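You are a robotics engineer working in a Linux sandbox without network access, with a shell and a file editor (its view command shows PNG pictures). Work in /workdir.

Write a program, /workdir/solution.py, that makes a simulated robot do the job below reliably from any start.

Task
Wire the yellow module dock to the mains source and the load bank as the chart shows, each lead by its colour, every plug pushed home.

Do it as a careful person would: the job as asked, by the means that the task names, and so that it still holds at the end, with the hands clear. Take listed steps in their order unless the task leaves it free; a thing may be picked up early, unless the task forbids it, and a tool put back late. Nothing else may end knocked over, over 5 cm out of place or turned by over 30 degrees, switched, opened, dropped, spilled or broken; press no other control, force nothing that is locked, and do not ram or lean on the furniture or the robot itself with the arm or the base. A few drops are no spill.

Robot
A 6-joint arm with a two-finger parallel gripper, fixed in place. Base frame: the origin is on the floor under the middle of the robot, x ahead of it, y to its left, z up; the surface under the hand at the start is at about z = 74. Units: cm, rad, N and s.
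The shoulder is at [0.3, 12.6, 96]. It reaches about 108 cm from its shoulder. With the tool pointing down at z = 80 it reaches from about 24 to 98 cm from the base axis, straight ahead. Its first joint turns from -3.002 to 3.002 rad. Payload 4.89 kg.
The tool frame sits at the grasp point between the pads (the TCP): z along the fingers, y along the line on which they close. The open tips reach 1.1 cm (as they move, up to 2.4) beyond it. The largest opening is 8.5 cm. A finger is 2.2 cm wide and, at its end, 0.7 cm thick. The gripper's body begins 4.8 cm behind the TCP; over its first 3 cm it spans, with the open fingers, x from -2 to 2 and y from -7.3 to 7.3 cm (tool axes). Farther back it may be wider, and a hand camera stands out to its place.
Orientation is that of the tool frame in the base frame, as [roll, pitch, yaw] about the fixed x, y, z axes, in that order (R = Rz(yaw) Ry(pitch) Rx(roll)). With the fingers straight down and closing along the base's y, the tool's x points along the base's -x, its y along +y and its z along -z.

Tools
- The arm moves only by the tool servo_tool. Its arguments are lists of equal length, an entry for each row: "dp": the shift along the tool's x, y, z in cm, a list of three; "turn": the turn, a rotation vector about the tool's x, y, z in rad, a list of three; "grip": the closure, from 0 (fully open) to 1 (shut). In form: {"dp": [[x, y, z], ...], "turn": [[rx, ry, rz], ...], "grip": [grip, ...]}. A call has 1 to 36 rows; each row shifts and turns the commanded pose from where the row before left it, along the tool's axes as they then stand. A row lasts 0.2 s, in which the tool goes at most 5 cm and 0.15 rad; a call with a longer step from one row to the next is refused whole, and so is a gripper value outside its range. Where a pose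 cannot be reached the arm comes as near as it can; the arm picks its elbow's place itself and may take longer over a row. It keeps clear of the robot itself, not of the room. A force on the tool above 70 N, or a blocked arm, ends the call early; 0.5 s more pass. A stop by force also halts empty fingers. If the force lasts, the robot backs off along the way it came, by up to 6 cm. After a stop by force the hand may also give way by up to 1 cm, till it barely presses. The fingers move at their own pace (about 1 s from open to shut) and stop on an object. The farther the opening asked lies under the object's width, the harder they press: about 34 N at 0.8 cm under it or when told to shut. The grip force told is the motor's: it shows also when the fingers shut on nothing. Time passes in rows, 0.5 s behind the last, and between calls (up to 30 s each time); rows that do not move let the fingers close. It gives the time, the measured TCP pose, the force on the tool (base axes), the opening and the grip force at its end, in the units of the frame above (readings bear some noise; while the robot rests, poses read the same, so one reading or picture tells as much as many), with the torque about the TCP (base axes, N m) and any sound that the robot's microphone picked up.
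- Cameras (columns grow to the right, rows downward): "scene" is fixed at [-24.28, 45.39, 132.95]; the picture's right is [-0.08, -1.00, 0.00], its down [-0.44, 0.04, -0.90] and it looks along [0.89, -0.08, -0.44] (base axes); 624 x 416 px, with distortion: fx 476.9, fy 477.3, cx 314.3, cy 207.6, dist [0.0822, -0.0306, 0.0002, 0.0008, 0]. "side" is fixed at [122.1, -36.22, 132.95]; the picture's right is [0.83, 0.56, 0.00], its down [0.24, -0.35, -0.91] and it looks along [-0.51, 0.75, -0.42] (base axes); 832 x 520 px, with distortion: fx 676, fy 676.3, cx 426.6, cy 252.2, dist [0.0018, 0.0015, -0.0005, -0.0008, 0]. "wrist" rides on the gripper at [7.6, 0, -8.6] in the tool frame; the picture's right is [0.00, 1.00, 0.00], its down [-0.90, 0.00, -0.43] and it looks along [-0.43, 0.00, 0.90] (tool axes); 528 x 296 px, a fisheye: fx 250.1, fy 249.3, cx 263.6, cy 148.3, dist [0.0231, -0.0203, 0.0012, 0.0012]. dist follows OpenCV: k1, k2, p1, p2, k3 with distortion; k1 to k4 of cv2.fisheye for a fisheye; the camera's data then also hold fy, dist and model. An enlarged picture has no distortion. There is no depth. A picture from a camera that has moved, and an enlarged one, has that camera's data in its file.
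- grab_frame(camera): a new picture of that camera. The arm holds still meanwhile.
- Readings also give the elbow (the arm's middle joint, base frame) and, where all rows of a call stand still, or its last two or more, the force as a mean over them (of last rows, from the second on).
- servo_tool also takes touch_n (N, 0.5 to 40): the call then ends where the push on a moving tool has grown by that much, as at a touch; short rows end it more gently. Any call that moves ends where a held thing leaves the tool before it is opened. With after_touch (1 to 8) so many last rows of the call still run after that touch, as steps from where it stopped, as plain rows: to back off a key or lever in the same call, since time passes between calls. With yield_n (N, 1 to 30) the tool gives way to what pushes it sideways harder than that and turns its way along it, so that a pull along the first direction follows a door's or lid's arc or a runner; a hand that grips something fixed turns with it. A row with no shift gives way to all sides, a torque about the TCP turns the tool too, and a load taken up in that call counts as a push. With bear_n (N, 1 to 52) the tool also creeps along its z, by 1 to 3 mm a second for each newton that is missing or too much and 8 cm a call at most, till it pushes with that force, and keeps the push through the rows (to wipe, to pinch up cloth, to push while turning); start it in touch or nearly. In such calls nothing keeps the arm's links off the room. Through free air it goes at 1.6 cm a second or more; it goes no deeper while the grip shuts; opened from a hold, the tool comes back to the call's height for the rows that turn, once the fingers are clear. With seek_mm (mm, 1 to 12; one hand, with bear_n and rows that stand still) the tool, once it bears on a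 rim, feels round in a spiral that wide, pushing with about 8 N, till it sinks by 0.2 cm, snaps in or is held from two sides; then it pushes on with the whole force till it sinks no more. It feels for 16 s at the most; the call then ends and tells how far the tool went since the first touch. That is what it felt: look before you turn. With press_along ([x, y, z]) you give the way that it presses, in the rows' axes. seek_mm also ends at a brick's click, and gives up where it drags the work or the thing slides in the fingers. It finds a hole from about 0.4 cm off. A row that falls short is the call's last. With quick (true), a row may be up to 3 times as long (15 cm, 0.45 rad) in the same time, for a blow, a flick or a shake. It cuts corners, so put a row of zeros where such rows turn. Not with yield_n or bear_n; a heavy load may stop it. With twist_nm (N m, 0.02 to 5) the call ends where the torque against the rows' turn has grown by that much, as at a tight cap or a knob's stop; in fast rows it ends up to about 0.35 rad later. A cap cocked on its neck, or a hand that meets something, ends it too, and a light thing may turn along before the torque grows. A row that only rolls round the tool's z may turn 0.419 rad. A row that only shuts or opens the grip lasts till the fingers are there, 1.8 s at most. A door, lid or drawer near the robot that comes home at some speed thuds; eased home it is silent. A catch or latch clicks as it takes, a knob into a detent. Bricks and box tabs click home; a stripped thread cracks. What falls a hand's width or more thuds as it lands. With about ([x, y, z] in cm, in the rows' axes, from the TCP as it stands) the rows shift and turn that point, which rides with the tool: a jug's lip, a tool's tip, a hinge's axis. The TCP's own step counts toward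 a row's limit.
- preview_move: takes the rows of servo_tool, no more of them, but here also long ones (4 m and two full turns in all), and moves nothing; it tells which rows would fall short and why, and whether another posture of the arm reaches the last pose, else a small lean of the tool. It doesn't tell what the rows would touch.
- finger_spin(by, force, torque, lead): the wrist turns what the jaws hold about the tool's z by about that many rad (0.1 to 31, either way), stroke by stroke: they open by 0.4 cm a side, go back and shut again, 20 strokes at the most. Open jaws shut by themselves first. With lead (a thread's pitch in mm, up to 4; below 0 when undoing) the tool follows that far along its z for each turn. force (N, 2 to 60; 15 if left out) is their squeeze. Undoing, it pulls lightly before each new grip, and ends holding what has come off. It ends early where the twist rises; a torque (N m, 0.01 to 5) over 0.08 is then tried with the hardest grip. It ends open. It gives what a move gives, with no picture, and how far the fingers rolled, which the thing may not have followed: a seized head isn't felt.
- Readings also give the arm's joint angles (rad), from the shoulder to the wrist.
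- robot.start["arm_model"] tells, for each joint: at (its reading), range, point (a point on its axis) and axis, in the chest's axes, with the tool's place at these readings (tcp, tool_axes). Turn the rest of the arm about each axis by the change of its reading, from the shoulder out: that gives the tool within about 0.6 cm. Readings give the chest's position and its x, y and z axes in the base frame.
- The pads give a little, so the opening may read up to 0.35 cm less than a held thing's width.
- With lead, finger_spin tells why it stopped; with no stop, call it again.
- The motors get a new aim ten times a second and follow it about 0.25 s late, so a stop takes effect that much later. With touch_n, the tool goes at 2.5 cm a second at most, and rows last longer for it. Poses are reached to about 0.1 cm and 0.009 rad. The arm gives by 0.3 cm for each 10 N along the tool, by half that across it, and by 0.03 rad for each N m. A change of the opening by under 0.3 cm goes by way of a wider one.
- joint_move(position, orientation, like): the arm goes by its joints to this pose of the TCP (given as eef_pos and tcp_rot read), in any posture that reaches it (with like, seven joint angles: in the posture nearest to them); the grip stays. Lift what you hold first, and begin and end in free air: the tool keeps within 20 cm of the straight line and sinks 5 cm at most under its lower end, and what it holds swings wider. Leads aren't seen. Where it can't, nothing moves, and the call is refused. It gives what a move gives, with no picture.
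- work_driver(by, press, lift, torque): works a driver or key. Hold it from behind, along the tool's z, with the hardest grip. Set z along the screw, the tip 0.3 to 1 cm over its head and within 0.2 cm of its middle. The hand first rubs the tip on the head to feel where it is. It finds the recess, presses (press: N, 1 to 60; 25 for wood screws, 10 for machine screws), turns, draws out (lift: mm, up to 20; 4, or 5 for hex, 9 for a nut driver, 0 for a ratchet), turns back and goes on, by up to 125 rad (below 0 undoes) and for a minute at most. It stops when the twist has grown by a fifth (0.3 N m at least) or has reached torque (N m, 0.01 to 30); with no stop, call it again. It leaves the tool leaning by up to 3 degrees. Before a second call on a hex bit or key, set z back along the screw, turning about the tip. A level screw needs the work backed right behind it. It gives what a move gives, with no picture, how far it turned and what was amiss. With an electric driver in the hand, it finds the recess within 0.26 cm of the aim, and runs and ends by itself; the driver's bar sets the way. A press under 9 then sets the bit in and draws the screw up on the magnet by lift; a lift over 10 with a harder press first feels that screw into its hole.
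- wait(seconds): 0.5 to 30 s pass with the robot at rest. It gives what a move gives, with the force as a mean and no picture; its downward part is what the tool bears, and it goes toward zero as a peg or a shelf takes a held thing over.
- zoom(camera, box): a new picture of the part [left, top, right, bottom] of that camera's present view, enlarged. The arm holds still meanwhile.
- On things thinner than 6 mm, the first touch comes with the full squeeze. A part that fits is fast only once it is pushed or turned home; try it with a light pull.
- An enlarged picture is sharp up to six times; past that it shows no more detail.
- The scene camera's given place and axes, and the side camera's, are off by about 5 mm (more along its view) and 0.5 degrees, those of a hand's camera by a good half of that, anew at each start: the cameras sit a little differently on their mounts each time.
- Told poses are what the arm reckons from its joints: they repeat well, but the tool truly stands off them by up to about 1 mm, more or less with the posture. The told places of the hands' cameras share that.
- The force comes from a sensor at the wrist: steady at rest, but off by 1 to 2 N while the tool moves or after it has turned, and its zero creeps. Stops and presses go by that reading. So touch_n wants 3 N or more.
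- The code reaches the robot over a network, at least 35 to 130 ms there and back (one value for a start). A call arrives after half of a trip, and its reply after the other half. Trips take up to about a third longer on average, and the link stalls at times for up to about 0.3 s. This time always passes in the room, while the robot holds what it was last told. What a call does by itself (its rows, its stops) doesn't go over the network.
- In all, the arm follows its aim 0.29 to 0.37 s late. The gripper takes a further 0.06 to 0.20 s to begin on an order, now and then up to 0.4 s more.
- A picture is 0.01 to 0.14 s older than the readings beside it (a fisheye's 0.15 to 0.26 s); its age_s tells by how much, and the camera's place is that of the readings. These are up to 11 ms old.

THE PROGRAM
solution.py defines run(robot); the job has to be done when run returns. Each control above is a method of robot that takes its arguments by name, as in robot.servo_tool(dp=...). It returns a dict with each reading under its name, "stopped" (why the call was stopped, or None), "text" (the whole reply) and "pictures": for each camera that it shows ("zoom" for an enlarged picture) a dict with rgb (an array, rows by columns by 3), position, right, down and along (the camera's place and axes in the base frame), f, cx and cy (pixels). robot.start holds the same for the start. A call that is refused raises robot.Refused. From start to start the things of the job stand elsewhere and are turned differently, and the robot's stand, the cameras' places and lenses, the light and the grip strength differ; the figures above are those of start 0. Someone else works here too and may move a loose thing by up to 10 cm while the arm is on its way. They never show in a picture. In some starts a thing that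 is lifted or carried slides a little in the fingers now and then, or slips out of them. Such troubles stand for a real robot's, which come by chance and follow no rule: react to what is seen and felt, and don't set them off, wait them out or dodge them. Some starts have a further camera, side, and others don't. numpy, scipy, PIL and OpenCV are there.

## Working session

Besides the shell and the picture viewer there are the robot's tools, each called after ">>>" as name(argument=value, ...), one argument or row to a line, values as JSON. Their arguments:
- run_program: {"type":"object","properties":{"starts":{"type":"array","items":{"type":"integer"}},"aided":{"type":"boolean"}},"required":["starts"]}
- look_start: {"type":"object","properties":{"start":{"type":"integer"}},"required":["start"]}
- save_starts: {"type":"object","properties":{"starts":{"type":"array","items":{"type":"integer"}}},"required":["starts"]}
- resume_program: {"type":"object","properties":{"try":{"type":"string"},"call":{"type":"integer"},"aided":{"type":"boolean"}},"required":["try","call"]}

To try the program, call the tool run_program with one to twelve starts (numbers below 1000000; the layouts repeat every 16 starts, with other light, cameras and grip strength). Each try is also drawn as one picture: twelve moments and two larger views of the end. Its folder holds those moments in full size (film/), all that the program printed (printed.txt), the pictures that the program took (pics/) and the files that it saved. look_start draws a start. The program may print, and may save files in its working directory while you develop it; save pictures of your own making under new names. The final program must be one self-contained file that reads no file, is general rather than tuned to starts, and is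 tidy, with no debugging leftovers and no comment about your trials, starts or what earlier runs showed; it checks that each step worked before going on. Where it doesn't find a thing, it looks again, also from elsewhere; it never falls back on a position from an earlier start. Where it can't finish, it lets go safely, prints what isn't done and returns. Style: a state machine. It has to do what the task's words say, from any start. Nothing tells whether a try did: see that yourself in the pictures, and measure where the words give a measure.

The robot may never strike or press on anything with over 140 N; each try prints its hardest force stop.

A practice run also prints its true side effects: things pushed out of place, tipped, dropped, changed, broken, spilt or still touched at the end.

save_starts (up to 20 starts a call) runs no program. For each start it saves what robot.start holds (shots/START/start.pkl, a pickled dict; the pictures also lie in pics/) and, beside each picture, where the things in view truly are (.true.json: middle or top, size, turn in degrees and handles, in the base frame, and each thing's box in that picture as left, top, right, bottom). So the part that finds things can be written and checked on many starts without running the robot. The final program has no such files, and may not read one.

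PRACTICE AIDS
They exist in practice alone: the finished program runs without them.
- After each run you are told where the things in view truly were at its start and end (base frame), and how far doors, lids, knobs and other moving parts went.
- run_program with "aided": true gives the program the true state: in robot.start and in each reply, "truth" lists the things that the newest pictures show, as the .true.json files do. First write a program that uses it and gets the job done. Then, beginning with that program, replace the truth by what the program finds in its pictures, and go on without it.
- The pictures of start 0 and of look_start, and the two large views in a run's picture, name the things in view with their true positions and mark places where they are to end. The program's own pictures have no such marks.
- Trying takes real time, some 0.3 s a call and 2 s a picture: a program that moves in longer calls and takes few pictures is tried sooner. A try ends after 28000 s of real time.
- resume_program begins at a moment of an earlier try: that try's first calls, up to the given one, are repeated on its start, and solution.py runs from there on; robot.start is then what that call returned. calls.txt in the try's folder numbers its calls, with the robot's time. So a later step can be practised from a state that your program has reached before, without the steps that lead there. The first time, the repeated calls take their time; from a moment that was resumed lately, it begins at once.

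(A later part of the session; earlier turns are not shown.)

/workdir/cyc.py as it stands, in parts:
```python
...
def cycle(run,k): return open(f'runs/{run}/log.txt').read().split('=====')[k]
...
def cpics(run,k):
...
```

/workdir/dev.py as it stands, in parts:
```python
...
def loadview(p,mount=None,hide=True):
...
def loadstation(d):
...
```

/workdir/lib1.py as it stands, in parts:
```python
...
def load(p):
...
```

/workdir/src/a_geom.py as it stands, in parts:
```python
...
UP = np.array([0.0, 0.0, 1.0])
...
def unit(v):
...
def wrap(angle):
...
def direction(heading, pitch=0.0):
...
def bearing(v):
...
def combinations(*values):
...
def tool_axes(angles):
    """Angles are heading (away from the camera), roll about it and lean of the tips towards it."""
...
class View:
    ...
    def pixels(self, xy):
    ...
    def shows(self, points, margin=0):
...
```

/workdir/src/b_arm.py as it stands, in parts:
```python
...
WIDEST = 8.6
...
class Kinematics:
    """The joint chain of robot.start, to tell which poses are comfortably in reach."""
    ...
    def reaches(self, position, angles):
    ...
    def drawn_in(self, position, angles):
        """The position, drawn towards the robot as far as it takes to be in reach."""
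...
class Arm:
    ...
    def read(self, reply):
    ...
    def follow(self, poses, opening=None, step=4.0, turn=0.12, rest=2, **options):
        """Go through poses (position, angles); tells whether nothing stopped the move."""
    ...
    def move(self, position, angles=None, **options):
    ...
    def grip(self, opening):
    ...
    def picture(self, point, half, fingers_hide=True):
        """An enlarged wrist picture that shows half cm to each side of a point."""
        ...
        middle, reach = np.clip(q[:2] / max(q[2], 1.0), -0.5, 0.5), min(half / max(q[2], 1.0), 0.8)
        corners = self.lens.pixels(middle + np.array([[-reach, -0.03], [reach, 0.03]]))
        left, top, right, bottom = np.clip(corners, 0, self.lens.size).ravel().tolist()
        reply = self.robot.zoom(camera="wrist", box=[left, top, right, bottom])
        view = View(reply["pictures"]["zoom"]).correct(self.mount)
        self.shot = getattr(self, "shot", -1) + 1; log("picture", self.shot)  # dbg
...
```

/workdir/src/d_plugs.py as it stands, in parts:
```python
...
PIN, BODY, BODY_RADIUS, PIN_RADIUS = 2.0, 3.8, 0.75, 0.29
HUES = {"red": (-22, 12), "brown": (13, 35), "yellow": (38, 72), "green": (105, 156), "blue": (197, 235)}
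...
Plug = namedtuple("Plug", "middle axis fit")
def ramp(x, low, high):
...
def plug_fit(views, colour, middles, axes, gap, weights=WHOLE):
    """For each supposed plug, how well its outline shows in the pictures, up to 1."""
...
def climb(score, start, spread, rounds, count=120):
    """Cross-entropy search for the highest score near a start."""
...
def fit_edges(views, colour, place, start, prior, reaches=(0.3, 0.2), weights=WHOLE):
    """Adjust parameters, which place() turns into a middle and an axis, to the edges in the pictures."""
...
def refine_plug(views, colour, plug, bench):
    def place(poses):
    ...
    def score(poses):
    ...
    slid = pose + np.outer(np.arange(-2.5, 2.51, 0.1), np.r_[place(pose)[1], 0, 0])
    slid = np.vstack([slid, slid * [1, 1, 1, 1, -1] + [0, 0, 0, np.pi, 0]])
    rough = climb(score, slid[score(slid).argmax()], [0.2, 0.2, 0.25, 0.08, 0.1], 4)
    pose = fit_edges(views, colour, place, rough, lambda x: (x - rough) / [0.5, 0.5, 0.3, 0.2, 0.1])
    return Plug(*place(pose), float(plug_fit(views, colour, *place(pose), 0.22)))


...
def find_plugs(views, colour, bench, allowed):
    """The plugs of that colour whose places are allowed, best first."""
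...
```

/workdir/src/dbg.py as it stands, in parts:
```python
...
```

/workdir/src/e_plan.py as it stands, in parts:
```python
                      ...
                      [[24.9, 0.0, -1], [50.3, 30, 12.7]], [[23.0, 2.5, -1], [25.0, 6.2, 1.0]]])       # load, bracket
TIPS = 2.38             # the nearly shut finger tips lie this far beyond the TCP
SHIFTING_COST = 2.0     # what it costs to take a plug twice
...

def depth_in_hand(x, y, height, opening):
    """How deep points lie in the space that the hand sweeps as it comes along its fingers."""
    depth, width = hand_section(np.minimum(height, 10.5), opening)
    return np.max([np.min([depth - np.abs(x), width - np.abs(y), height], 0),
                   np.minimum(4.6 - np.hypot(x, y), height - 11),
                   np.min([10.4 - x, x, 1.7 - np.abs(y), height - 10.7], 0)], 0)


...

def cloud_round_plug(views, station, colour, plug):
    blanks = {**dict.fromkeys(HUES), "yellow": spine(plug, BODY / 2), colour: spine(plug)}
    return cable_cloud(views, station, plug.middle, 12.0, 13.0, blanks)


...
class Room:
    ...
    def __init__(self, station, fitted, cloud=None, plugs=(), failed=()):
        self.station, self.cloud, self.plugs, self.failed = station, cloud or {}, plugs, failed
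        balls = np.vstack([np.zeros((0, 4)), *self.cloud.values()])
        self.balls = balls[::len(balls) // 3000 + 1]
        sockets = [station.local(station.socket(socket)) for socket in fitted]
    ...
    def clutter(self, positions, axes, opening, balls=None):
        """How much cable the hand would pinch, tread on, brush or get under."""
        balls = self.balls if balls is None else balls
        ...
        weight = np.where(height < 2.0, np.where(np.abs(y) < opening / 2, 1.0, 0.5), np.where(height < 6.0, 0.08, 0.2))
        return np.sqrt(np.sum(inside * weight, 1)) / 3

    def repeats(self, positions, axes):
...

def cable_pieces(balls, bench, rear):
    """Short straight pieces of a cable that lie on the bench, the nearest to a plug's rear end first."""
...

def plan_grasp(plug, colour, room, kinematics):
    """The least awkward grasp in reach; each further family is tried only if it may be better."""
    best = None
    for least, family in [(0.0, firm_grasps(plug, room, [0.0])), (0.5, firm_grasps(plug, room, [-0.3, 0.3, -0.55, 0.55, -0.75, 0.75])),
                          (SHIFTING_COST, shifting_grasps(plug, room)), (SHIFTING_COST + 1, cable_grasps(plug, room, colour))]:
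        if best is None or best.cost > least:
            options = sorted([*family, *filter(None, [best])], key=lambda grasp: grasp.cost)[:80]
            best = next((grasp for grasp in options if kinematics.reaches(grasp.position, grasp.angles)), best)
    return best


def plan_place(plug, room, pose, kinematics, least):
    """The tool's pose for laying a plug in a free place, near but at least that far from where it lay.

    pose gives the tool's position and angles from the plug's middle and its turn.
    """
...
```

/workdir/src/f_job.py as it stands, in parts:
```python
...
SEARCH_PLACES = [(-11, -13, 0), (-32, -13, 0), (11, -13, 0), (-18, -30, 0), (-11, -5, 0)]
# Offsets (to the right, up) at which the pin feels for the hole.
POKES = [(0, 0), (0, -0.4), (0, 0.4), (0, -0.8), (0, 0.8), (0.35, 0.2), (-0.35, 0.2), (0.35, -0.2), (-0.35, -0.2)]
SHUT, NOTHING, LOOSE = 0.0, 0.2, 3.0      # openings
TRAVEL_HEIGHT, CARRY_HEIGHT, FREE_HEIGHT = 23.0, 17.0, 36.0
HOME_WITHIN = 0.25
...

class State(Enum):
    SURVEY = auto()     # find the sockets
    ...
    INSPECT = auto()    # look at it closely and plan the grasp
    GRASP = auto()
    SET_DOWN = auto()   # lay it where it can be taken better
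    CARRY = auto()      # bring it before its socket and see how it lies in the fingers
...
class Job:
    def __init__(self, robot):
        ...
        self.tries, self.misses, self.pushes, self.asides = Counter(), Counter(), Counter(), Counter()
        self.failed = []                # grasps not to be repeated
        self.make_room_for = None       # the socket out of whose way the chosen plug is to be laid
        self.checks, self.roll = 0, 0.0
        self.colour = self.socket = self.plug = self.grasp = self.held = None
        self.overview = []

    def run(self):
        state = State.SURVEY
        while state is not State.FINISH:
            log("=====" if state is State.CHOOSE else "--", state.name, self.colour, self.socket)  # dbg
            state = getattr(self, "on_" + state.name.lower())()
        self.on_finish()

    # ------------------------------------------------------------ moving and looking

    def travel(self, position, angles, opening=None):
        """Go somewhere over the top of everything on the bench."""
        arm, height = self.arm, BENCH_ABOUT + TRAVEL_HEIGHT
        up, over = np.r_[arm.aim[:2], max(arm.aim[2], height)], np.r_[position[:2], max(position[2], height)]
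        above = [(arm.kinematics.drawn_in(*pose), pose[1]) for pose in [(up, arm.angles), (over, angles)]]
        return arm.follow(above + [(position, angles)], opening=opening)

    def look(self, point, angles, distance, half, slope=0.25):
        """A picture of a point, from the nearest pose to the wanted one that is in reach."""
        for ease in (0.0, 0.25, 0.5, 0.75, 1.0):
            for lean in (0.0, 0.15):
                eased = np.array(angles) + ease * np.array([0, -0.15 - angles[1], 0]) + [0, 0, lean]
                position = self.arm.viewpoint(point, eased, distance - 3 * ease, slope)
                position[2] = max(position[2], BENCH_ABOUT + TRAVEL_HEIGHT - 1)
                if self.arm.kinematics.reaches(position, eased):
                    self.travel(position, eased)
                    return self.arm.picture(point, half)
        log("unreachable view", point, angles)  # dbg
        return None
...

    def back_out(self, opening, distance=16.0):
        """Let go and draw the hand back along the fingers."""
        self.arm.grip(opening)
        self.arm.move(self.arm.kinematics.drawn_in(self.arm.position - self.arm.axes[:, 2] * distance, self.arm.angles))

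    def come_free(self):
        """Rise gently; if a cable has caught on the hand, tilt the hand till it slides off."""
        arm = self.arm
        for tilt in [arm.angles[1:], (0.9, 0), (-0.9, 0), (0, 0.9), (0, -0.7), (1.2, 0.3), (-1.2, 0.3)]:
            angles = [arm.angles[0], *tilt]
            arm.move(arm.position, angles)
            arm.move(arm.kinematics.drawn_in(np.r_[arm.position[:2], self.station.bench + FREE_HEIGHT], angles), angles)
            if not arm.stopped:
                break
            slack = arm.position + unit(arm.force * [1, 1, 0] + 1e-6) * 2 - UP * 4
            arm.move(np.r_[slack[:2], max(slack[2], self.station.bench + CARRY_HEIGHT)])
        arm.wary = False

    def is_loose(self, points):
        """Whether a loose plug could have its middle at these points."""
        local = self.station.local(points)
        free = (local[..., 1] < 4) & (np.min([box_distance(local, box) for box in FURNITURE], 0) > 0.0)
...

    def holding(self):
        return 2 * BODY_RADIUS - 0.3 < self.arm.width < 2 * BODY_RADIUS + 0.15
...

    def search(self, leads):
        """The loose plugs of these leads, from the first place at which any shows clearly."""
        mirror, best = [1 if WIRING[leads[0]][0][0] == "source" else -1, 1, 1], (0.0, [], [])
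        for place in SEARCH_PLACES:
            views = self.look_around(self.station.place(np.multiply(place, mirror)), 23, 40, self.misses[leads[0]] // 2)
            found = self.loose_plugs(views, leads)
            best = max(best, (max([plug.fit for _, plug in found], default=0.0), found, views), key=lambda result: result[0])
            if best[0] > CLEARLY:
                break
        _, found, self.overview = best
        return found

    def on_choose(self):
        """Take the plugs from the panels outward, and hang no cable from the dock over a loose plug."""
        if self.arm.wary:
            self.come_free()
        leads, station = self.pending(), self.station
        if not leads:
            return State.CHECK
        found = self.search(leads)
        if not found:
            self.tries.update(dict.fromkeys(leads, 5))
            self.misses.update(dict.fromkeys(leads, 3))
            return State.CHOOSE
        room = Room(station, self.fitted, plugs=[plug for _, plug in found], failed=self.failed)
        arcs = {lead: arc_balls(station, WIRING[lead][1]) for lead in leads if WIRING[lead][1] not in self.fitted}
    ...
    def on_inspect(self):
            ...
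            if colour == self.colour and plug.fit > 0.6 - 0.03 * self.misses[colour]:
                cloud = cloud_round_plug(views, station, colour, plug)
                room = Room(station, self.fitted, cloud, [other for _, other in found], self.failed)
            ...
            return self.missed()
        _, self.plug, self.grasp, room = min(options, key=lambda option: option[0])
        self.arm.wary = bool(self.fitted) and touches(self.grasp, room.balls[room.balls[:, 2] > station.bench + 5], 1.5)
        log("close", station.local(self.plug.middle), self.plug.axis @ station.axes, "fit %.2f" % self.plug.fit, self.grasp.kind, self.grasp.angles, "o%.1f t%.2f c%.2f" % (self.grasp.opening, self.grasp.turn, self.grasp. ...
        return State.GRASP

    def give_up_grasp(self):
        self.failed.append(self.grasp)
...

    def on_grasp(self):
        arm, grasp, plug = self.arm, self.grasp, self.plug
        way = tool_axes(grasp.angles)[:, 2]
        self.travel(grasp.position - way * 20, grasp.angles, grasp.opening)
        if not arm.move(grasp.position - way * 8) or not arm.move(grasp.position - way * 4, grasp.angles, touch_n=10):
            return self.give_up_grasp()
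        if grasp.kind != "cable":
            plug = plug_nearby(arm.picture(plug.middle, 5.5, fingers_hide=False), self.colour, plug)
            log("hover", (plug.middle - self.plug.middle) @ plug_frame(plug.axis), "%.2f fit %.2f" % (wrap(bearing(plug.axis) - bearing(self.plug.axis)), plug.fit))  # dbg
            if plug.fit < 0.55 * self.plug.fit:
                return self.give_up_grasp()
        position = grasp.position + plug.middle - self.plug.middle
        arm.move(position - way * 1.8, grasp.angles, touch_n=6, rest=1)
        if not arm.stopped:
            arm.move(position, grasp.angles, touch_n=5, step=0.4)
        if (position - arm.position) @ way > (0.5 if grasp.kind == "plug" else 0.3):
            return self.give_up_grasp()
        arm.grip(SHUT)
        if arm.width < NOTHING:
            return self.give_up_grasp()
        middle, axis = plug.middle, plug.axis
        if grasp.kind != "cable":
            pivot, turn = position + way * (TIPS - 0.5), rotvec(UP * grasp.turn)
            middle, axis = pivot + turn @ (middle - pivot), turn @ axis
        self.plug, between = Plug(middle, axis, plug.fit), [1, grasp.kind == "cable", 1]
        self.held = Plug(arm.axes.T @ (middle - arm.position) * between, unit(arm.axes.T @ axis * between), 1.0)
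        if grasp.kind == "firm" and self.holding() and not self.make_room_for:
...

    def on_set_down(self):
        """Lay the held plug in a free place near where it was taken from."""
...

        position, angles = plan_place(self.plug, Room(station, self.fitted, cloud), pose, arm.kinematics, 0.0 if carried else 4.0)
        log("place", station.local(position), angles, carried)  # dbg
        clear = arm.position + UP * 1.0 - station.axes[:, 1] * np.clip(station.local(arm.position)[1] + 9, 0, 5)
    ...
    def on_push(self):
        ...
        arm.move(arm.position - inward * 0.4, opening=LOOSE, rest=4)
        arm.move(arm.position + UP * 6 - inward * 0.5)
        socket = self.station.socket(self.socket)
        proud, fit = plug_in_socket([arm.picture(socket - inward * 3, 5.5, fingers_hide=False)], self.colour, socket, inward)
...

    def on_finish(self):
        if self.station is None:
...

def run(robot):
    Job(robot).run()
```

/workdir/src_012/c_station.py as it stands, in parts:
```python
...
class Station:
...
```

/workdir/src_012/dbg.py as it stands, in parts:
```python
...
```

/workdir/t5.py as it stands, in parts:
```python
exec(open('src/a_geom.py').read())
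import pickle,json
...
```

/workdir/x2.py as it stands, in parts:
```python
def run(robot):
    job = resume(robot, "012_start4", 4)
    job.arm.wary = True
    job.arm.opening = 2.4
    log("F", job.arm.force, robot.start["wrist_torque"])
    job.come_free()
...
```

```bash
cd /workdir && rm -rf src_015 && cp -r src src_015 && python3 - <<'E'
import re
def sub(path, old, new):
    t=open(path).read(); assert t.count(old)==1,(path,old,t.count(old)); open(path,'w').write(t.replace(old,new))

# both directions
sub('src/d_plugs.py','''    slid = np.vstack([slid, slid * [1, 1, 1, 1, -1] + [0, 0, 0, np.pi, 0]])
    rough = climb(score, slid[score(slid).argmax()], [0.2, 0.2, 0.25, 0.08, 0.1], 4)
    pose = fit_edges(views, colour, place, rough, lambda x: (x - rough) / [0.5, 0.5, 0.3, 0.2, 0.1])
    return Plug(*place(pose), float(plug_fit(views, colour, *place(pose), 0.22)))
''','''    either_way = []
    for poses in (slid, slid * [1, 1, 1, 1, -1] + [0, 0, 0, np.pi, 0]):
        rough = climb(score, poses[score(poses).argmax()], [0.2, 0.2, 0.25, 0.08, 0.1], 4)
        pose = fit_edges(views, colour, place, rough, lambda x: (x - rough) / [0.5, 0.5, 0.3, 0.2, 0.1])
        either_way.append(Plug(*place(pose), float(plug_fit(views, colour, *place(pose), 0.22))))
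    return max(either_way, key=lambda plug: plug.fit)
''')

# zoom box
sub('src/b_arm.py','''        corners = self.lens.pixels(middle + np.array([[-reach, -0.03], [reach, 0.03]]))
        left, top, right, bottom = np.clip(corners, 0, self.lens.size).ravel().tolist()
        reply = self.robot.zoom(camera="wrist", box=[left, top, right, bottom])
''','''        ends = np.clip(self.lens.pixels(middle + np.array([[-reach, 0], [reach, 0]])), 0, self.lens.size)
        row = float(ends[:, 1].mean())
        reply = self.robot.zoom(camera="wrist", box=[float(ends[0, 0]), row - 7, float(ends[1, 0]), row + 7])
''')

P='src/e_plan.py'
sub(P,'''TIPS = 2.38 ''','''BENCH_EDGE = -30.0      # how far the bench reaches out from the panels
LEAD_REACH = 46.0       # how far from the fitted end of a lead its other plug may be laid
TIPS = 2.38 ''')
sub(P,'''def depth_in_hand(x, y, height, opening):
    """How deep points lie in the space that the hand sweeps as it comes along its fingers."""
    depth, width = hand_section(np.minimum(height, 10.5), opening)
    return np.max([np.min([depth - np.abs(x), width - np.abs(y), height], 0),
                   np.minimum(4.6 - np.hypot(x, y), height - 11),
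                   np.min([10.4 - x, x, 1.7 - np.abs(y), height - 10.7], 0)], 0)
''','''def depth_in_camera(x, y, height):
    """How deep points lie in the space that the wrist camera sweeps as the hand comes along its fingers."""
    return np.min([10.4 - x, x - 3.0, 1.7 - np.abs(y), height - 10.7], 0)


def depth_in_hand(x, y, height, opening):
    """The same for the whole hand."""
    depth, width = hand_section(np.minimum(height, 10.5), opening)
    return np.max([np.min([depth - np.abs(x), width - np.abs(y), height], 0),
                   np.minimum(4.6 - np.hypot(x, y), height - 11), depth_in_camera(x, y, height)], 0)
''')
sub(P,'''def cloud_round_plug(views, station, colour, plug):
    blanks = {**dict.fromkeys(HUES), "yellow": spine(plug, BODY / 2), colour: spine(plug)}
    return cable_cloud(views, station, plug.middle, 12.0, 13.0, blanks)
''','''def cloud_round_plug(views, overview, station, colour, plug):
    """The cables round a plug from close pictures, and the raised ones farther off from the overview."""
    blanks = {**dict.fromkeys(HUES), "yellow": spine(plug, BODY / 2), colour: spine(plug)}
    wide = np.vstack(list(cable_cloud(overview, station, plug.middle, 16.0, 15.0, dict.fromkeys(HUES)).values()))
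    unseen = ~np.all([view.shows(wide[:, :3]) for view in views], 0)
    return {**cable_cloud(views, station, plug.middle, 12.0, 15.0, blanks), "raised": wide[unseen & (wide[:, 2] > station.bench + 3)]}
''')
sub(P,'''        """How much cable the hand would pinch, tread on, brush or get under."""''','''        """How much cable the hand would pinch, tread on, brush or, worst of all, get the camera under."""''')
sub(P,'''        return np.sqrt(np.sum(inside * weight, 1)) / 3
''','''        snared = ramp(depth_in_camera(x, y, height) + balls[:, 3], -1.2, 0.0)
        return np.sqrt(np.sum(inside * weight + 2.5 * snared, 1)) / 3

    def lift_clear(self, position, angles, opening):
        """The position, raised as far as it takes for the hand to be clear of the bench and all on it."""
        positions = position + np.arange(30.0)[:, None] * UP
        axes = np.repeat(tool_axes(angles)[None], len(positions), 0)
        return positions[np.argmax((self.clearance(positions, axes, opening) > 1) & (lowest(positions, axes, opening) > self.station.bench + 1))]
''')
t=open(P).read()
a=t.index('def cable_pieces'); b=t.index('def plan_grasp')
t=t[:a]+'''def cable_pieces(balls, bench, cost):
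    """Short straight pieces of a cable on or near the bench, those at the least costly places first."""
    balls = balls[(balls[:, 2] < bench + 5) & (balls[:, 3] > 0.1) & (balls[:, 3] < 0.42)]
    pieces = []
    for ball in balls[np.argsort(cost(balls[:, :3]) - 5 * balls[:, 3])]:
        near = balls[np.linalg.norm(balls[:, :3] - ball[:3], axis=1) < 1.4]
        if len(pieces) < 12 and len(near) > 9 and all(np.linalg.norm(piece.middle - ball[:3]) > 1.8 for piece in pieces):
            middle = np.average(near[:, :3], 0, near[:, 3] ** 2)
            _, spread, ways = np.linalg.svd(near[:, :2] - middle[:2])
            if spread[1] < 0.35 * spread[0]:
                pieces.append(Plug(middle, np.r_[ways[0], 0.0], 1.0))
    return pieces


def cable_grasps(room, colour, cost, facings=(1, -1), beyond=lambda piece: piece.axis):
    """Pinches on a lead's cable, by which its plug can be towed; cost tells which places are better."""
    for piece in cable_pieces(room.cloud.get(colour, np.zeros((0, 4))), room.station.bench, cost):
        piece = piece._replace(axis=piece.axis * np.copysign(1, piece.axis @ beyond(piece)))
        others = room.balls[np.linalg.norm(np.cross(room.balls[:, :3] - piece.middle, piece.axis)[:, 2:], axis=1) > 0.6]
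        for facing, turn in combinations(facings, [0.0, -0.7, 0.7]):
            def awkward(roll, lean, shift, overlap):
                return SHIFTING_COST + 0.8 + lean ** 2 + 0.1 * cost(piece.middle) + 0.8 * turn ** 2

            yield from grasps_across(piece, room, "cable", facing, turn, 2.0, 0.3, [0.0], np.linspace(-0.45, 0.6, 8), [0.0], awkward, others)


def best_in_reach(grasps, kinematics):
    return next((grasp for grasp in sorted(grasps, key=lambda grasp: grasp.cost)[:80] if kinematics.reaches(grasp.position, grasp.angles)), None)


'''+t[b:]
a=t.index('def plan_grasp'); b=t.index('def plan_place')
t=t[:a]+'''def plan_grasp(plug, colour, room, kinematics):
    """The least awkward grasp in reach; each further family is tried only if it may be better."""
    def astray(points):
        offsets = points - plug.middle + plug.axis * (BODY / 2 + 2)
        return np.linalg.norm(offsets, axis=-1) + 3 * np.linalg.norm(np.cross(offsets, plug.axis), axis=-1)

    best = None
    for least, family in [(0.0, firm_grasps(plug, room, [0.0])), (0.5, firm_grasps(plug, room, [-0.3, 0.3, -0.55, 0.55, -0.75, 0.75])),
                          (SHIFTING_COST, shifting_grasps(plug, room)), (SHIFTING_COST + 1, cable_grasps(room, colour, astray))]:
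        if best is None or best.cost > least:
            best = best_in_reach([*family, *filter(None, [best])], kinematics) or best
    return best


'''+t[b:]
open(P,'w').write(t)
E
cat > t19.py <<'E'
from dev import *
from cyc import *
run='015_start11'; st,m=loadstation('runs/'+run)
kin=Kinematics(pickle.load(open('shots/11/start.pkl','rb')))
free=lambda p:(st.local(p)[...,1]<4)&(box_distance(st.local(p),DOCK_BAR)>2)&(st.local(p)[...,2]<5)
for k,fitted in ((2,[('source','W')]),(4,[('source','W'),('source','U')]),(5,[('source','W'),('source','U')]),(8,[('source','W'),('source','U'),('dock','W')]),(9,[('source','W'),('source','U'),('dock','W')])):
    f=cpics(run,k); ov=[loadview(p,m) for p in f[:3]]; cl=[loadview(p,m) for p in f[3:6]]
    t=time.time(); ps=find_plugs(cl,'yellow',st.bench,free); print(k,'%.1fs'%(time.time()-t))
    for p in ps:
        t=time.time(); cloud=cloud_round_plug(cl,ov,st,'yellow',p); room=Room(st,fitted,cloud,ps); g=plan_grasp(p,'yellow',room,kin)
        print('  ',st.local(p.middle),p.axis@st.axes,'%.2f'%p.fit,{a:len(b) for a,b in cloud.items() if len(b)},g and (g.kind,st.local(g.position),g.angles-[st.heading,0,0],round(g.cost,2),g.turn),'%.1fs'%(time.time()-t))
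E
python3 t19.py
```

```text
2 1.2s
   [-6.68 -5.4   0.74] [ 0.99 -0.13  0.01] 1.00 {'yellow': 308, 'raised': 26} ('plug', array([-5.1 , -6.19,  2.71]), array([ 0.99, -0.01,  0.59]), 2.63, np.float64(-0.45)) 3.3s
   [-5.77 -1.12  0.73] [ 0.99 -0.13  0.01] 1.00 {'yellow': 257, 'raised': 27} ('plug', array([-5.74, -2.25,  2.73]), array([ 0.49, -0.01,  0.59]), 3.82, np.float64(-0.95)) 3.3s
4 0.8s
   [-6.54  2.75  0.8 ] [-0.86 -0.51 -0.02] 0.61 {'yellow': 118} ('cable', array([-15.56,  -2.58,   2.69]), array([-0.51,  0.  ,  0.6 ]), 5.4, np.float64(0.7)) 3.7s
5 0.9s
   [-6.52  2.74  0.85] [-0.86 -0.51 -0.01] 0.60 {'yellow': 121} ('cable', array([-15.36,  -2.5 ,   2.69]), array([-0.52,  0.  ,  0.6 ]), 5.36, np.float64(0.7)) 4.0s
8 1.1s
   [-6.55  2.79  0.92] [-0.86 -0.51 -0.03] 0.63 {'yellow': 137, 'raised': 77} ('cable', array([-16.9 ,  -3.24,   2.69]), array([-0.46,  0.  ,  0.6 ]), 5.37, np.float64(0.7)) 5.1s
9 0.8s
   [-1.94 -1.37  0.74] [0.98 0.22 0.01] 0.89 {'red': 20, 'yellow': 96, 'raised': 161} ('cable', array([-7.61, -3.46,  2.69]), array([-0.65,  0.  ,  0.6 ]), 5.27, np.float64(0.7)) 3.4s
   [-13.19   0.68   1.64] [ 0.74 -0.57  0.36] 0.52 {'red': 24, 'yellow': 143, 'raised': 366} ('plug', array([-11.75,  -1.84,   4.27]), array([ 0.08, -0.59,  0.34]), 4.76, np.float64(-0.95)) 4.2s
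```

```bash
cd /workdir && cat > ed.py <<'E'
def sub(path, old, new):
    t=open(path).read(); assert t.count(old)==1,(path,old,t.count(old)); open(path,'w').write(t.replace(old,new))
def between(path, a, b, new):
    t=open(path).read(); i=t.index(a); j=t.index(b,i); open(path,'w').write(t[:i]+new+t[j:])
P='src/e_plan.py'; J='src/f_job.py'; D='src/d_plugs.py'; A='src/b_arm.py'; G='src/a_geom.py'; S='src/c_station.py'
E
python3 - <<'E'
from ed import *
between(P,'def cable_grasps','def best_in_reach','''def cable_grasps(room, colour, cost, origin, facings):
    """Pinches on a lead's cable, by which its plug can be towed.

    cost tells which places are better; a facing of -1 has the camera on the side away from the origin.
    """
    for piece in cable_pieces(room.cloud[colour], room.station.bench, cost):
        piece = piece._replace(axis=piece.axis * np.copysign(1, piece.axis @ (piece.middle - origin)))
        others = room.balls[np.linalg.norm(np.cross((room.balls[:, :3] - piece.middle) * [1, 1, 0.4], piece.axis), axis=1) > 0.6]
        for facing, turn in combinations(facings, [0.0, -0.7, 0.7]):
            def awkward(roll, lean, shift, overlap):
                return SHIFTING_COST + 0.8 + lean ** 2 + 0.1 * cost(piece.middle) + 0.8 * turn ** 2

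            yield from grasps_across(piece, room, "cable", facing, turn, 2.2, 0.3, [0.0], np.linspace(-0.45, 0.6, 8), [0.0], awkward, others)


''')
sub(P,'cable_grasps(room, colour, astray))]','cable_grasps(room, colour, astray, plug.middle, [1, -1]))]')
sub(P,'''        self.station, self.cloud, self.plugs, self.failed = station, cloud or {}, plugs, failed
        balls = np.vstack([np.zeros((0, 4)), *self.cloud.values()])
''','''        self.station, self.plugs, self.failed = station, plugs, failed
        self.cloud = cloud or dict.fromkeys(HUES, np.zeros((0, 4)))
        balls = np.vstack(list(self.cloud.values()))
''')
t=open(P).read(); t=t[:t.index('def plan_place')]+'''def plan_place(plug, room, pose, arm, anchors, swing, sweep):
    """The tool's pose for laying a plug in a free place near where it lay.

    pose gives the tool's position and angles from the plug's middle and its turn, which is swing at
    the most. anchors are the fitted ends of its lead. With sweep the hand goes there along the bench.
    """
    station = room.station
    here = station.local(plug.middle)
    right, inward, turn = combinations(np.clip(here[0], -40, 36) + np.arange(-12.0, 12.1, 2), np.arange(BENCH_EDGE + 6, -8.9, 1),
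                                       np.arange(-swing, swing + 0.01, 0.3)).T
    middles, heading = station.place(np.column_stack([right, inward, 0 * turn + BODY_RADIUS])), bearing(plug.axis) + turn
    axes = plug_frame(direction(heading)) @ tool_axes([0, 0, 0.2])
    positions = middles - axes[:, :, 2] * (TIPS - 0.5)
    way = np.hypot(right - here[0], inward - here[1])
    cost = (room.clutter(positions, axes, 4.5) + 2 * ramp(room.clearance(positions, axes, 3.2), 3.0, 0.5) + 0.12 * way
            + 0.5 * (4.0 * sweep - way).clip(0) + 0.4 * np.abs(turn) + 0.3 * (wrap(heading - station.heading) / 1.5) ** 2
            + 0.8 * ramp(inward, BENCH_EDGE + 11, BENCH_EDGE + 6)
            + sum((np.linalg.norm(middles - anchor, axis=1) - LEAD_REACH).clip(0) for anchor in anchors))
    options = []
    for i in np.argsort(cost)[:80]:
        position, angles = pose(middles[i], turn[i])
        path = np.linspace(np.r_[position, angles], np.r_[arm.position, arm.angles], 4, endpoint=False)[:4 if sweep else 1]
        hand = path[:, :3], np.array([tool_axes(step[3:]) for step in path]), 3.0
        if room.clearance(*hand)[0] > 0.5 and arm.kinematics.reaches(position, angles):
            options.append((cost[i] + room.clutter(*hand).max(), position, angles))
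    return min(options, key=lambda option: option[0])[1:] if options else pose(station.place([0.6 * here[0], -18, BODY_RADIUS]), 0.0)
'''
open(P,'w').write(t)

sub(J,'''# Offsets (to the right, up)''','''# Where to look for the cable of a plug that does not show.
TRACE_PLACES = [(-18, -28, 0), (-42, -26, 0), (8, -26, 0), (-16, -12, 0)]
# Turn, roll and lean of the hand at which a cable that has caught on it slides off.
SHEDDING = [(0, 0.9, 0), (0, -0.9, 0), (0, 0, 1.3), (1.5, 0, 1.3), (-1.5, 0, 1.3), (0, 0, -0.7), (0, 1.3, 0.3), (0, -1.3, 0.3)]
KNUCKLES = np.array([2.0, 0.0, -9.0])     # in the tool frame
# Offsets (to the right, up)''')
sub(J,'TRAVEL_HEIGHT, CARRY_HEIGHT, FREE_HEIGHT = 23.0, 17.0, 36.0','TRAVEL_HEIGHT, CARRY_HEIGHT, HAUL_HEIGHT, FREE_HEIGHT = 23.0, 17.0, 26.0, 31.0')
sub(J,'''class State(Enum):''','''class Caught(Exception):
    """A cable has caught on the hand and does not come off."""


class State(Enum):''')
sub(J,'''    GRASP = auto()
''','''    TRACE = auto()      # a plug does not show, so plan a pinch on its cable
    GRASP = auto()
    HAUL = auto()       # bring that plug back onto the bench by its cable
''')
sub(J,'''        self.failed = []                # grasps not to be repeated
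''','''        self.traced = Counter()         # (lead, plugs fitted by then) -> how often its cable was sought
        self.failed = []                # grasps not to be repeated
''')
sub(J,'''self.colour = self.socket = self.plug = self.grasp = self.held = None
        self.overview = []
''','''self.colour = self.socket = self.plug = self.grasp = self.held = self.room = None
        self.overview, self.found = [], []
''')
between(J,'    def run(self):','    def look(self','''    def run(self):
        state = State.SURVEY
        try:
            while state is not State.FINISH:
                log("=====" if state is State.CHOOSE else "--", state.name, self.colour, self.socket)  # dbg
                state = getattr(self, "on_" + state.name.lower())()
            self.on_finish()
        except (Caught, self.robot.Refused) as trouble:
            self.arm.grip(LOOSE)
            print("Not done:", "; ".join([str(trouble)] + self.faults()) + ".")

    # ------------------------------------------------------------ moving and looking

    def travel(self, position, angles, opening=None):
        """Go somewhere over the top of everything on the bench; tells whether nothing was in the way."""
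        arm, height = self.arm, BENCH_ABOUT + TRAVEL_HEIGHT
        if arm.wary:
            self.come_free()
        up, over = np.r_[arm.aim[:2], max(arm.aim[2], height)], np.r_[position[:2], max(position[2], height)]
        above = [(arm.kinematics.drawn_in(*pose), pose[1]) for pose in [(up, arm.angles), (over, angles)]]
        arm.follow(above + [(position, angles)], opening=opening)
        arm.wary = bool(arm.stopped and self.fitted)
        return not arm.stopped

''')
sub(J,'''                    self.travel(position, eased)
                    return self.arm.picture(point, half)
''','''                    return self.arm.picture(point, half) if self.travel(position, eased) else None
''')
between(J,'    def back_out','    def is_loose','''    def back_out(self, opening, distance=16.0):
        """Let go and draw the hand back along the fingers."""
        self.arm.grip(opening)
        self.arm.wary = True
        self.arm.move(self.arm.kinematics.drawn_in(self.arm.position - self.arm.axes[:, 2] * distance, self.arm.angles))

    def come_free(self):
        """Rise gently; if a cable has caught on the hand, slacken it and tilt the hand till it slides off."""
        arm, station, room = self.arm, self.station, Room(self.station, self.fitted)
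        for tilt in SHEDDING * 2:
            arm.move(arm.kinematics.drawn_in(np.r_[arm.position[:2], max(arm.position[2], station.bench + FREE_HEIGHT)], arm.angles))
            if not arm.stopped:
                arm.wary = False
                return
            knuckles = arm.position + arm.axes @ KNUCKLES + unit(arm.force + 1e-6) * 7
            knuckles -= station.axes[:, 1] * max(station.local(knuckles)[1] + 10, 0)
            for part in ([arm.angles], np.linspace(arm.angles, np.add(tilt, [station.heading, 0, 0]), 6)[1:]):
                arm.follow([(room.lift_clear(knuckles - tool_axes(angles) @ KNUCKLES, angles, arm.opening), angles) for angles in part])
        raise Caught("a cable has caught on the hand")

''')
sub(J,'''    def holding(self):''','''    def side(self, colour):
        """1 for a lead of the source, -1 for one of the load, whose places are mirrored."""
        return 1 if WIRING[colour][0][0] == "source" else -1

    def holding(self):''')
between(J,'    def search(self','    def on_choose','''    def search(self, leads):
        """Find the loose plugs of these leads, going on to further places till any shows clearly."""
        best = 0.0, [], []
        for place in SEARCH_PLACES:
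            around = self.station.place(np.multiply(place, [self.side(leads[0]), 1, 1]))
            views = self.look_around(around, 23, 40, self.misses[leads[0]] // 2)
            found = self.loose_plugs(views, leads)
            best = max(best, (max([plug.fit for _, plug in found], default=0.0), found, views), key=lambda result: result[0])
            if best[0] > CLEARLY:
                break
        _, self.found, self.overview = best

''')
sub(J,'''        if self.arm.wary:
            self.come_free()
        leads, station = self.pending(), self.station
        if not leads:
            return State.CHECK
        found = self.search(leads)
        if not found:
            self.tries.update(dict.fromkeys(leads, 5))
            self.misses.update(dict.fromkeys(leads, 3))
            return State.CHOOSE
''','''        leads, station = self.pending(), self.station
        if not leads:
            return State.CHECK
        self.search(leads)
        found = self.found
        for self.colour in leads:
            if all(colour != self.colour for colour, _ in found) and not (found and self.traced[self.colour, len(self.fitted)]):
                return State.TRACE
''')
sub(J,'''cloud = cloud_round_plug(views, station, colour, plug)''','''cloud = cloud_round_plug(views, self.overview, station, colour, plug)''')
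between(J,'''        _, self.plug, self.grasp, room = min(options''','    def give_up_grasp','''        _, self.plug, self.grasp, self.room = min(options, key=lambda option: option[0])
        log("close", station.local(self.plug.middle), self.plug.axis @ station.axes, "fit %.2f" % self.plug.fit, self.grasp.kind, self.grasp.angles, "o%.1f t%.2f c%.2f" % (self.grasp.opening, self.grasp.turn, self.grasp.cost), self.make_room_for or "")  # dbg
        return State.GRASP

    def on_trace(self):
        """Plan a pinch where the lead runs over the bench's edge or, with nothing else left to do, far from its socket."""
        station, origin = self.station, self.station.socket(WIRING[self.colour][0]) + self.station.axes[:, 1] * 20
        self.plug = self.grasp = None

        def from_edge(points):
            return ramp(np.abs(station.local(points)[..., 1] - BENCH_EDGE - 1.3), 0.0, 4.0)

        def cost(points):
            return 40 * from_edge(points) - np.linalg.norm(points - origin, axis=-1)

        for place in TRACE_PLACES[:1] if self.found else TRACE_PLACES:
            around = station.place(np.multiply(place, [self.side(self.colour), 1, 1]))
            cloud = cable_cloud(self.look_around(around, 23, 40), station, around, 20.0, 13.0, dict.fromkeys(HUES))
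            room = Room(station, self.fitted, cloud, failed=self.failed)
            grasp = best_in_reach(cable_grasps(room, self.colour, cost, origin, [-1]), self.arm.kinematics)
            at_edge = grasp and from_edge(grasp.position) < 0.8
            if at_edge or (grasp and not self.found and (not self.grasp or grasp.cost < self.grasp.cost)):
                self.grasp, self.room = grasp, room
            if at_edge:
                break
        if self.grasp or not self.found:
            self.tries[self.colour] += 2 if self.grasp else 5
        if not self.grasp:
            self.traced[self.colour, len(self.fitted)] += 1
            self.misses[self.colour] += 0 if self.found else 3
            return State.CHOOSE
        log("tow", station.local(self.grasp.position), self.grasp.angles, "o%.1f t%.2f c%.2f" % (self.grasp.opening, self.grasp.turn, self.grasp.cost))  # dbg
        return State.GRASP

''')
between(J,'    def on_grasp','        middle, axis = plug.middle, plug.axis','''    def on_grasp(self):
        arm, grasp, plug = self.arm, self.grasp, self.plug
        position, way = grasp.position, tool_axes(grasp.angles)[:, 2]
        if not self.travel(position - way * 20, grasp.angles, grasp.opening):
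            return self.give_up_grasp()
        arm.wary = touches(grasp, self.room.balls[self.room.balls[:, 2] > self.station.bench + 5], 1.5)
        log("wary" * arm.wary)  # dbg
        if not arm.move(position - way * 8, grasp.angles) or not arm.move(position - way * 4, grasp.angles, touch_n=10):
            return self.give_up_grasp()
        if grasp.kind != "cable":
            plug = plug_nearby(arm.picture(plug.middle, 5.5, fingers_hide=False), self.colour, plug)
            log("hover", (plug.middle - self.plug.middle) @ plug_frame(plug.axis), "%.2f fit %.2f" % (wrap(bearing(plug.axis) - bearing(self.plug.axis)), plug.fit))  # dbg
            if plug.fit < 0.55 * self.plug.fit:
                return self.give_up_grasp()
            position = position + plug.middle - self.plug.middle
        arm.move(position - way * 1.8, grasp.angles, touch_n=6, rest=1)
        if not arm.stopped:
            arm.move(position, grasp.angles, touch_n=5, step=0.4)
        if (position - arm.position) @ way > (0.5 if grasp.kind == "plug" else 0.3):
            return self.give_up_grasp()
        arm.grip(SHUT)
        if arm.width < NOTHING:
            return self.give_up_grasp()
        if plug is None:
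            return State.HAUL
''')
sub(J,'''    def on_set_down(self):''','''    def on_haul(self):
        """Lift the cable till its plug hangs free, and lay it along the bench with the plug towards the middle."""
        arm, station, side = self.arm, self.station, self.side(self.colour)
        right, inward = station.local(arm.position)[0], BENCH_EDGE + 8
        angles = [station.heading + side * min(1.8 + 0.05 * self.tries[self.colour], 2.4), 0, 0]
        arm.wary = True
        arm.follow([(station.place([right, inward, height]), arm.angles) for height in (6, HAUL_HEIGHT)], touch_n=5)
        arm.move(arm.position, angles, touch_n=5, turn=0.08)
        arm.move(station.place([right - 12 * side, inward, 4.0]), angles, touch_n=5)
        self.failed.append(self.grasp)
        self.back_out(2.4)
        return State.CHOOSE

    def on_set_down(self):''')
sub(J,'''        position, angles = plan_place(self.plug, Room(station, self.fitted, cloud), pose, arm.kinematics, 0.0 if carried else 4.0)
''','''        anchors = [station.socket(socket) for socket in WIRING[self.colour] if socket in self.fitted]
        position, angles = plan_place(self.plug, Room(station, self.fitted, cloud), pose, arm, anchors,
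                                      0.3 if grasp.kind == "cable" else 0.9, not carried)
''')
sub(J,'''        arm.wary = bool(self.fitted)
        if arm.width > NOTHING''','''        arm.wary = True
        if arm.width > NOTHING''')
sub(J,'''        arm.move(arm.position + UP * 6 - inward * 0.5)
''','''        arm.wary = True
        arm.move(arm.position + UP * 6 - inward * 0.5)
''')
between(J,'    def on_finish','def run(robot)','''    def faults(self):
        return [f"the {colour} plug is not {'home ' if socket in self.fitted else ''}in {' '.join(socket)}"
                for colour, sockets in WIRING.items() for socket in sockets
                if socket not in self.fitted or socket in self.proud]

    def on_finish(self):
        if self.station is None:
            print("Not done: the yellow dock was not found, so no lead is wired.")
            return
        self.travel(self.station.place([0, -20, 36]), [self.station.heading, 0, 0], WIDEST)
        print("Not done: " + "; ".join(self.faults()) + "." if self.faults() else "All ten plugs are home.")


''')
E
cat build.py; cat x2.py; grep -n "w 0\.[0-9]" runs/015_start11/log.txt | head -3; for r in 7 22 11; do echo $r; head -3 runs/015_start$r/calls.txt; done; python3 cyc.py 015_start7 xxx 6 10 | grep -A1 CHOOSE;  python3 cyc.py 015_start22 xxx 6 | grep -A1 CHOOSE; python3 cyc.py 015_start11 xxx 4 | grep -A1 CHOOSE
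```

```text
import glob,sys
final='final' in sys.argv
src=[open(f).read() for f in sorted(glob.glob('/workdir/src/[a-z]_*.py'))]
src.insert(1,open('/workdir/src/dbg.py').read())
s=''.join(src)
for a in sys.argv[1:]:
    if a.endswith('.py'): s+=open(a).read()
if final: s=''.join(l for l in s.splitlines(True) if not l.rstrip().endswith('# dbg'))
compile(s,'solution.py','exec')
open('/workdir/solution.py','w').write(s); print(len(s.splitlines()),'lines')

def run(robot):
    job = resume(robot, "012_start4", 4)
    job.arm.wary = True
    job.arm.opening = 2.4
    log("F", job.arm.force, robot.start["wrist_torque"])
    job.come_free()
    log("free", job.arm.force)
    job.look_around(job.station.place([-11, -13, 0]), 23, 40)
354:move 504.9 [56.25 59.99 76.66] [ 0.31 -0.    0.6 ] err [0.01 0.   0.01] F [ 0.08  0.41 -0.54] w 0.36 snap 
357:move 512.4 [58.39 51.97 78.8 ] [-0.58  0.    0.6 ] err [-0.05  0.01 -0.02] F [-1.75 -0.23  1.52] w 0.36 snap 
358:move 514.3 [58.39 51.97 76.8 ] [-0.58  0.    0.6 ] err [ 0.02 -0.04  0.02] F [-0.11  0.44  0.67] w 0.36 snap 
7
1 3.3 s servo_tool
2 3.4 s zoom
3 5.9 s servo_tool
22
1 3.2 s servo_tool
2 3.2 s zoom
3 5.8 s servo_tool
11
1 3.8 s servo_tool
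2 3.8 s zoom
3 6.3 s servo_tool
 CHOOSE green ('dock', 'V')
move 306.5 [ 61.8 36.52 102.62] [ 0.79 0.35 -0.1 ] err [0.04 0.01 0.1 ] F [ 0.33 -0.35 0.06] w 2.97 snap 
--
 CHOOSE brown ('dock', '+')
move 532.1 [ 77.42 21.03 102.62] [ 0.79 0.35 -0.1 ] err [ 0.05 0.03 -0.02] F [ 0.64 -0.58 1.05] w 2.97 snap 
 CHOOSE red ('dock', 'W')
move 359.5 [39.55 39.22 92.76] [ 0.33 -0. -0. ] err [ 0. 0.01 -0.01] F [ 0.22 -0.23 0.16] w 2.41 snap 
 CHOOSE yellow ('source', 'U')
move 333.9 [39.2 74.96 89.93] [ 0.83 -0. 0.38] err [ 0. 0. -0.01] F [-0.16 0.07 0. ] w 2.96 snap 
```

```bash
cd /workdir && cat > mkres.py <<'E'
# python3 mkres.py run:cycle[:stop_after] ... -> writes x2.py that resumes each at the start of that cycle
import sys,re,ast
tab={}
for a in sys.argv[1:]:
    run,k,*rest=a.split(':'); k=int(k)
    L=open(f'runs/{run}/log.txt').read().split('=====')
    before='====='.join(L[:k]); t=float(re.findall(r'^move (\S+)',before,re.M)[-1])
    fitted={ast.literal_eval(s):c for c,s in re.findall(r"^pushed (\w+) (\(.*?\))",before,re.M)}
    calls=[(int(l.split()[0]),float(l.split()[1]),l.split()[3]) for l in open(f'runs/{run}/calls.txt') if l[0].isdigit()]
    c=min((x for x in calls if x[2]=='servo_tool'),key=lambda x:abs(x[1]-t))
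    print(run,'call',c,len(fitted),'fitted'); tab[c[1]]=(run,int(run.split('start')[1]),fitted,int(rest[0]) if rest else 10)
open('x2.py','w').write(f'''
TAB = {tab!r}
def run(robot):
    name, start, fitted, upto = TAB[min(TAB, key=lambda t: abs(t - robot.start["time_s"]))]
    job = resume(robot, name, start)
    job.fitted = dict(fitted); job.arm.wary = True
    save("station", (job.station.rows, job.arm.mount))
    choose = job.on_choose
    job.on_survey = lambda: State.CHOOSE
    job.on_choose = lambda: State.FINISH if len(job.fitted) >= upto and upto < 10 else choose()
    job.run()
''')
E
python3 mkres.py 015_start7:10 015_start22:6:6 015_start11:4:6 015_start11:10:6 && python3 build.py x1.py x2.py
```

```text
015_start7 call (296, 529.6, 'servo_tool') 8 fitted
015_start22 call (158, 358.0, 'servo_tool') 3 fitted
015_start11 call (155, 332.5, 'servo_tool') 2 fitted
015_start11 call (269, 593.2, 'servo_tool') 3 fitted
1580 lines
```

>>> resume_program(
  try="015_start7",
  call=296,
)

```text
start 7: the program ran to its end; ended at 571 s after 26 calls; force stops 0; side effects: none; picture: runs/016_start7/film.png
truly, at the start (base frame, cm): yellow power lead middle [51.4, 55.7, 74.3]; yellow test plug middle [60.2, 42.6, 74.7], turned -155.0 degrees; yellow test plug middle [64.1, 44.4, 74.7], turned -158.0 degrees; green power lead middle [36.3, 47.7, 74.3]; green test plug middle [44.4, 33.0, 74.7], turned -144.0 degrees; green test plug middle [47.9, 35.6, 74.7], turned -144.0 degrees; red power lead middle [46.3, 43.8, 74.3]; red test plug middle [55.5, 29.5, 74.7], turned -132.0 degrees; red test plug middle [58.3, 32.8, 74.7], turned 49.0 degrees; brown power lead middle [77.9, 13.7, 74.6]; brown test plug middle [72.2, 29.2, 74.7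], turned -159.0 degrees; brown test plug middle [76.8, 30.7, 74.7], turned -168.0 degrees; blue power lead middle [79.8, 12.5, 74.5]; blue test plug middle [63.3, 15.7, 74.7], turned -113.0 degrees; blue test plug middle [64.7, 19.9, 74.7], turned -110.0 degrees
truly, at the end (base frame, cm): yellow power lead middle [42.0, 52.5, 80.5]; yellow test plug middle [40.9, 69.9, 81.8], turned -35.0 degrees; yellow test plug middle [59.8, 51.1, 86.4], turned -45.0 degrees; green power lead middle [44.2, 46.9, 81.2]; green test plug middle [63.7, 47.2, 86.4], turned 179.0 degrees; green test plug middle [44.8, 66.0, 81.8], turned -45.0 degrees; red power lead middle [41.9, 44.8, 76.8]; red test plug middle [38.3, 29.2, 64.4], turned -40.0 degrees; red test plug middle [48.7, 62.1, 81.8], turned 135.0 degrees; brown power lead middle [74.5, 19.2, 79.5]; brown test plug middle [73.1, 37.8, 86.4], turned 136.0 degrees; brown test plug middle [92.9, 18.0, 81.8], turned 135.0 degrees; blue power lead middle [69.0, 17.7, 77.4]; blue test plug middle [49.2, 17.6, 67.1], turned 5.0 degrees; blue test plug middle [89.0, 21.9, 81.8], turned 135.0 degrees
Not done: the red plug is not in dock W; the blue plug is not in dock -.
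```

>>> resume_program(
  try="015_start11",
  call=269,
)

```text
start 11: the program ran to its end; ended at 636 s after 17 calls; force stops 0; side effects: none; picture: runs/017_start11/film.png
truly, at the start (base frame, cm): yellow power lead middle [51.0, 63.5, 74.4]; yellow test plug middle [61.4, 51.1, 74.7], turned -144.0 degrees; yellow test plug middle [64.8, 53.7, 74.7], turned -144.0 degrees; green power lead middle [37.1, 43.2, 74.2]; green test plug middle [50.7, 33.2, 74.7], turned -119.0 degrees; green test plug middle [52.7, 37.0, 74.7], turned -119.0 degrees; red power lead middle [51.7, 55.2, 74.3]; red test plug middle [57.8, 39.5, 74.7], turned -153.0 degrees; red test plug middle [61.6, 41.5, 74.7], turned 29.0 degrees; brown power lead middle [84.9, 26.4, 74.3]; brown test plug middle [72.4, 34.8, 74.7], turned -108.0 degrees; brown test plug middle [73.7, 38.9, 74.7], turned -109.0 degrees; blue power lead middle [83.1, 15.1, 74.3]; blue test plug middle [67.9, 22.3, 74.7], turned 57.0 degrees; blue test plug middle [70.3, 25.9, 74.7], turned 58.0 degrees
truly, at the end (base frame, cm): yellow power lead middle [49.7, 61.5, 79.6]; yellow test plug middle [41.0, 77.0, 81.8], turned -44.0 degrees; yellow test plug middle [64.8, 39.2, 74.8], turned 29.0 degrees; green power lead middle [37.1, 43.2, 74.2]; green test plug middle [50.7, 33.2, 74.7], turned -119.0 degrees; green test plug middle [52.7, 37.0, 74.7], turned -119.0 degrees; red power lead middle [50.7, 48.4, 80.3]; red test plug middle [67.6, 50.3, 86.4], turned -60.0 degrees; red test plug middle [48.7, 69.2, 81.8], turned -64.0 degrees; brown power lead middle [84.9, 26.4, 74.3]; brown test plug middle [72.4, 34.8, 74.7], turned -108.0 degrees; brown test plug middle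 [73.7, 38.9, 74.7], turned -109.0 degrees; blue power lead middle [83.1, 15.1, 74.3]; blue test plug middle [67.9, 22.3, 74.7], turned 57.0 degrees; blue test plug middle [70.3, 25.9, 74.7], turned 58.0 degrees
Not done: the yellow plug is not in dock U; the green plug is not in source V; the green plug is not in dock V; the brown plug is not in load +; the brown plug is not in dock +; the blue plug is not in load -; the blue plug is not in dock -.
```

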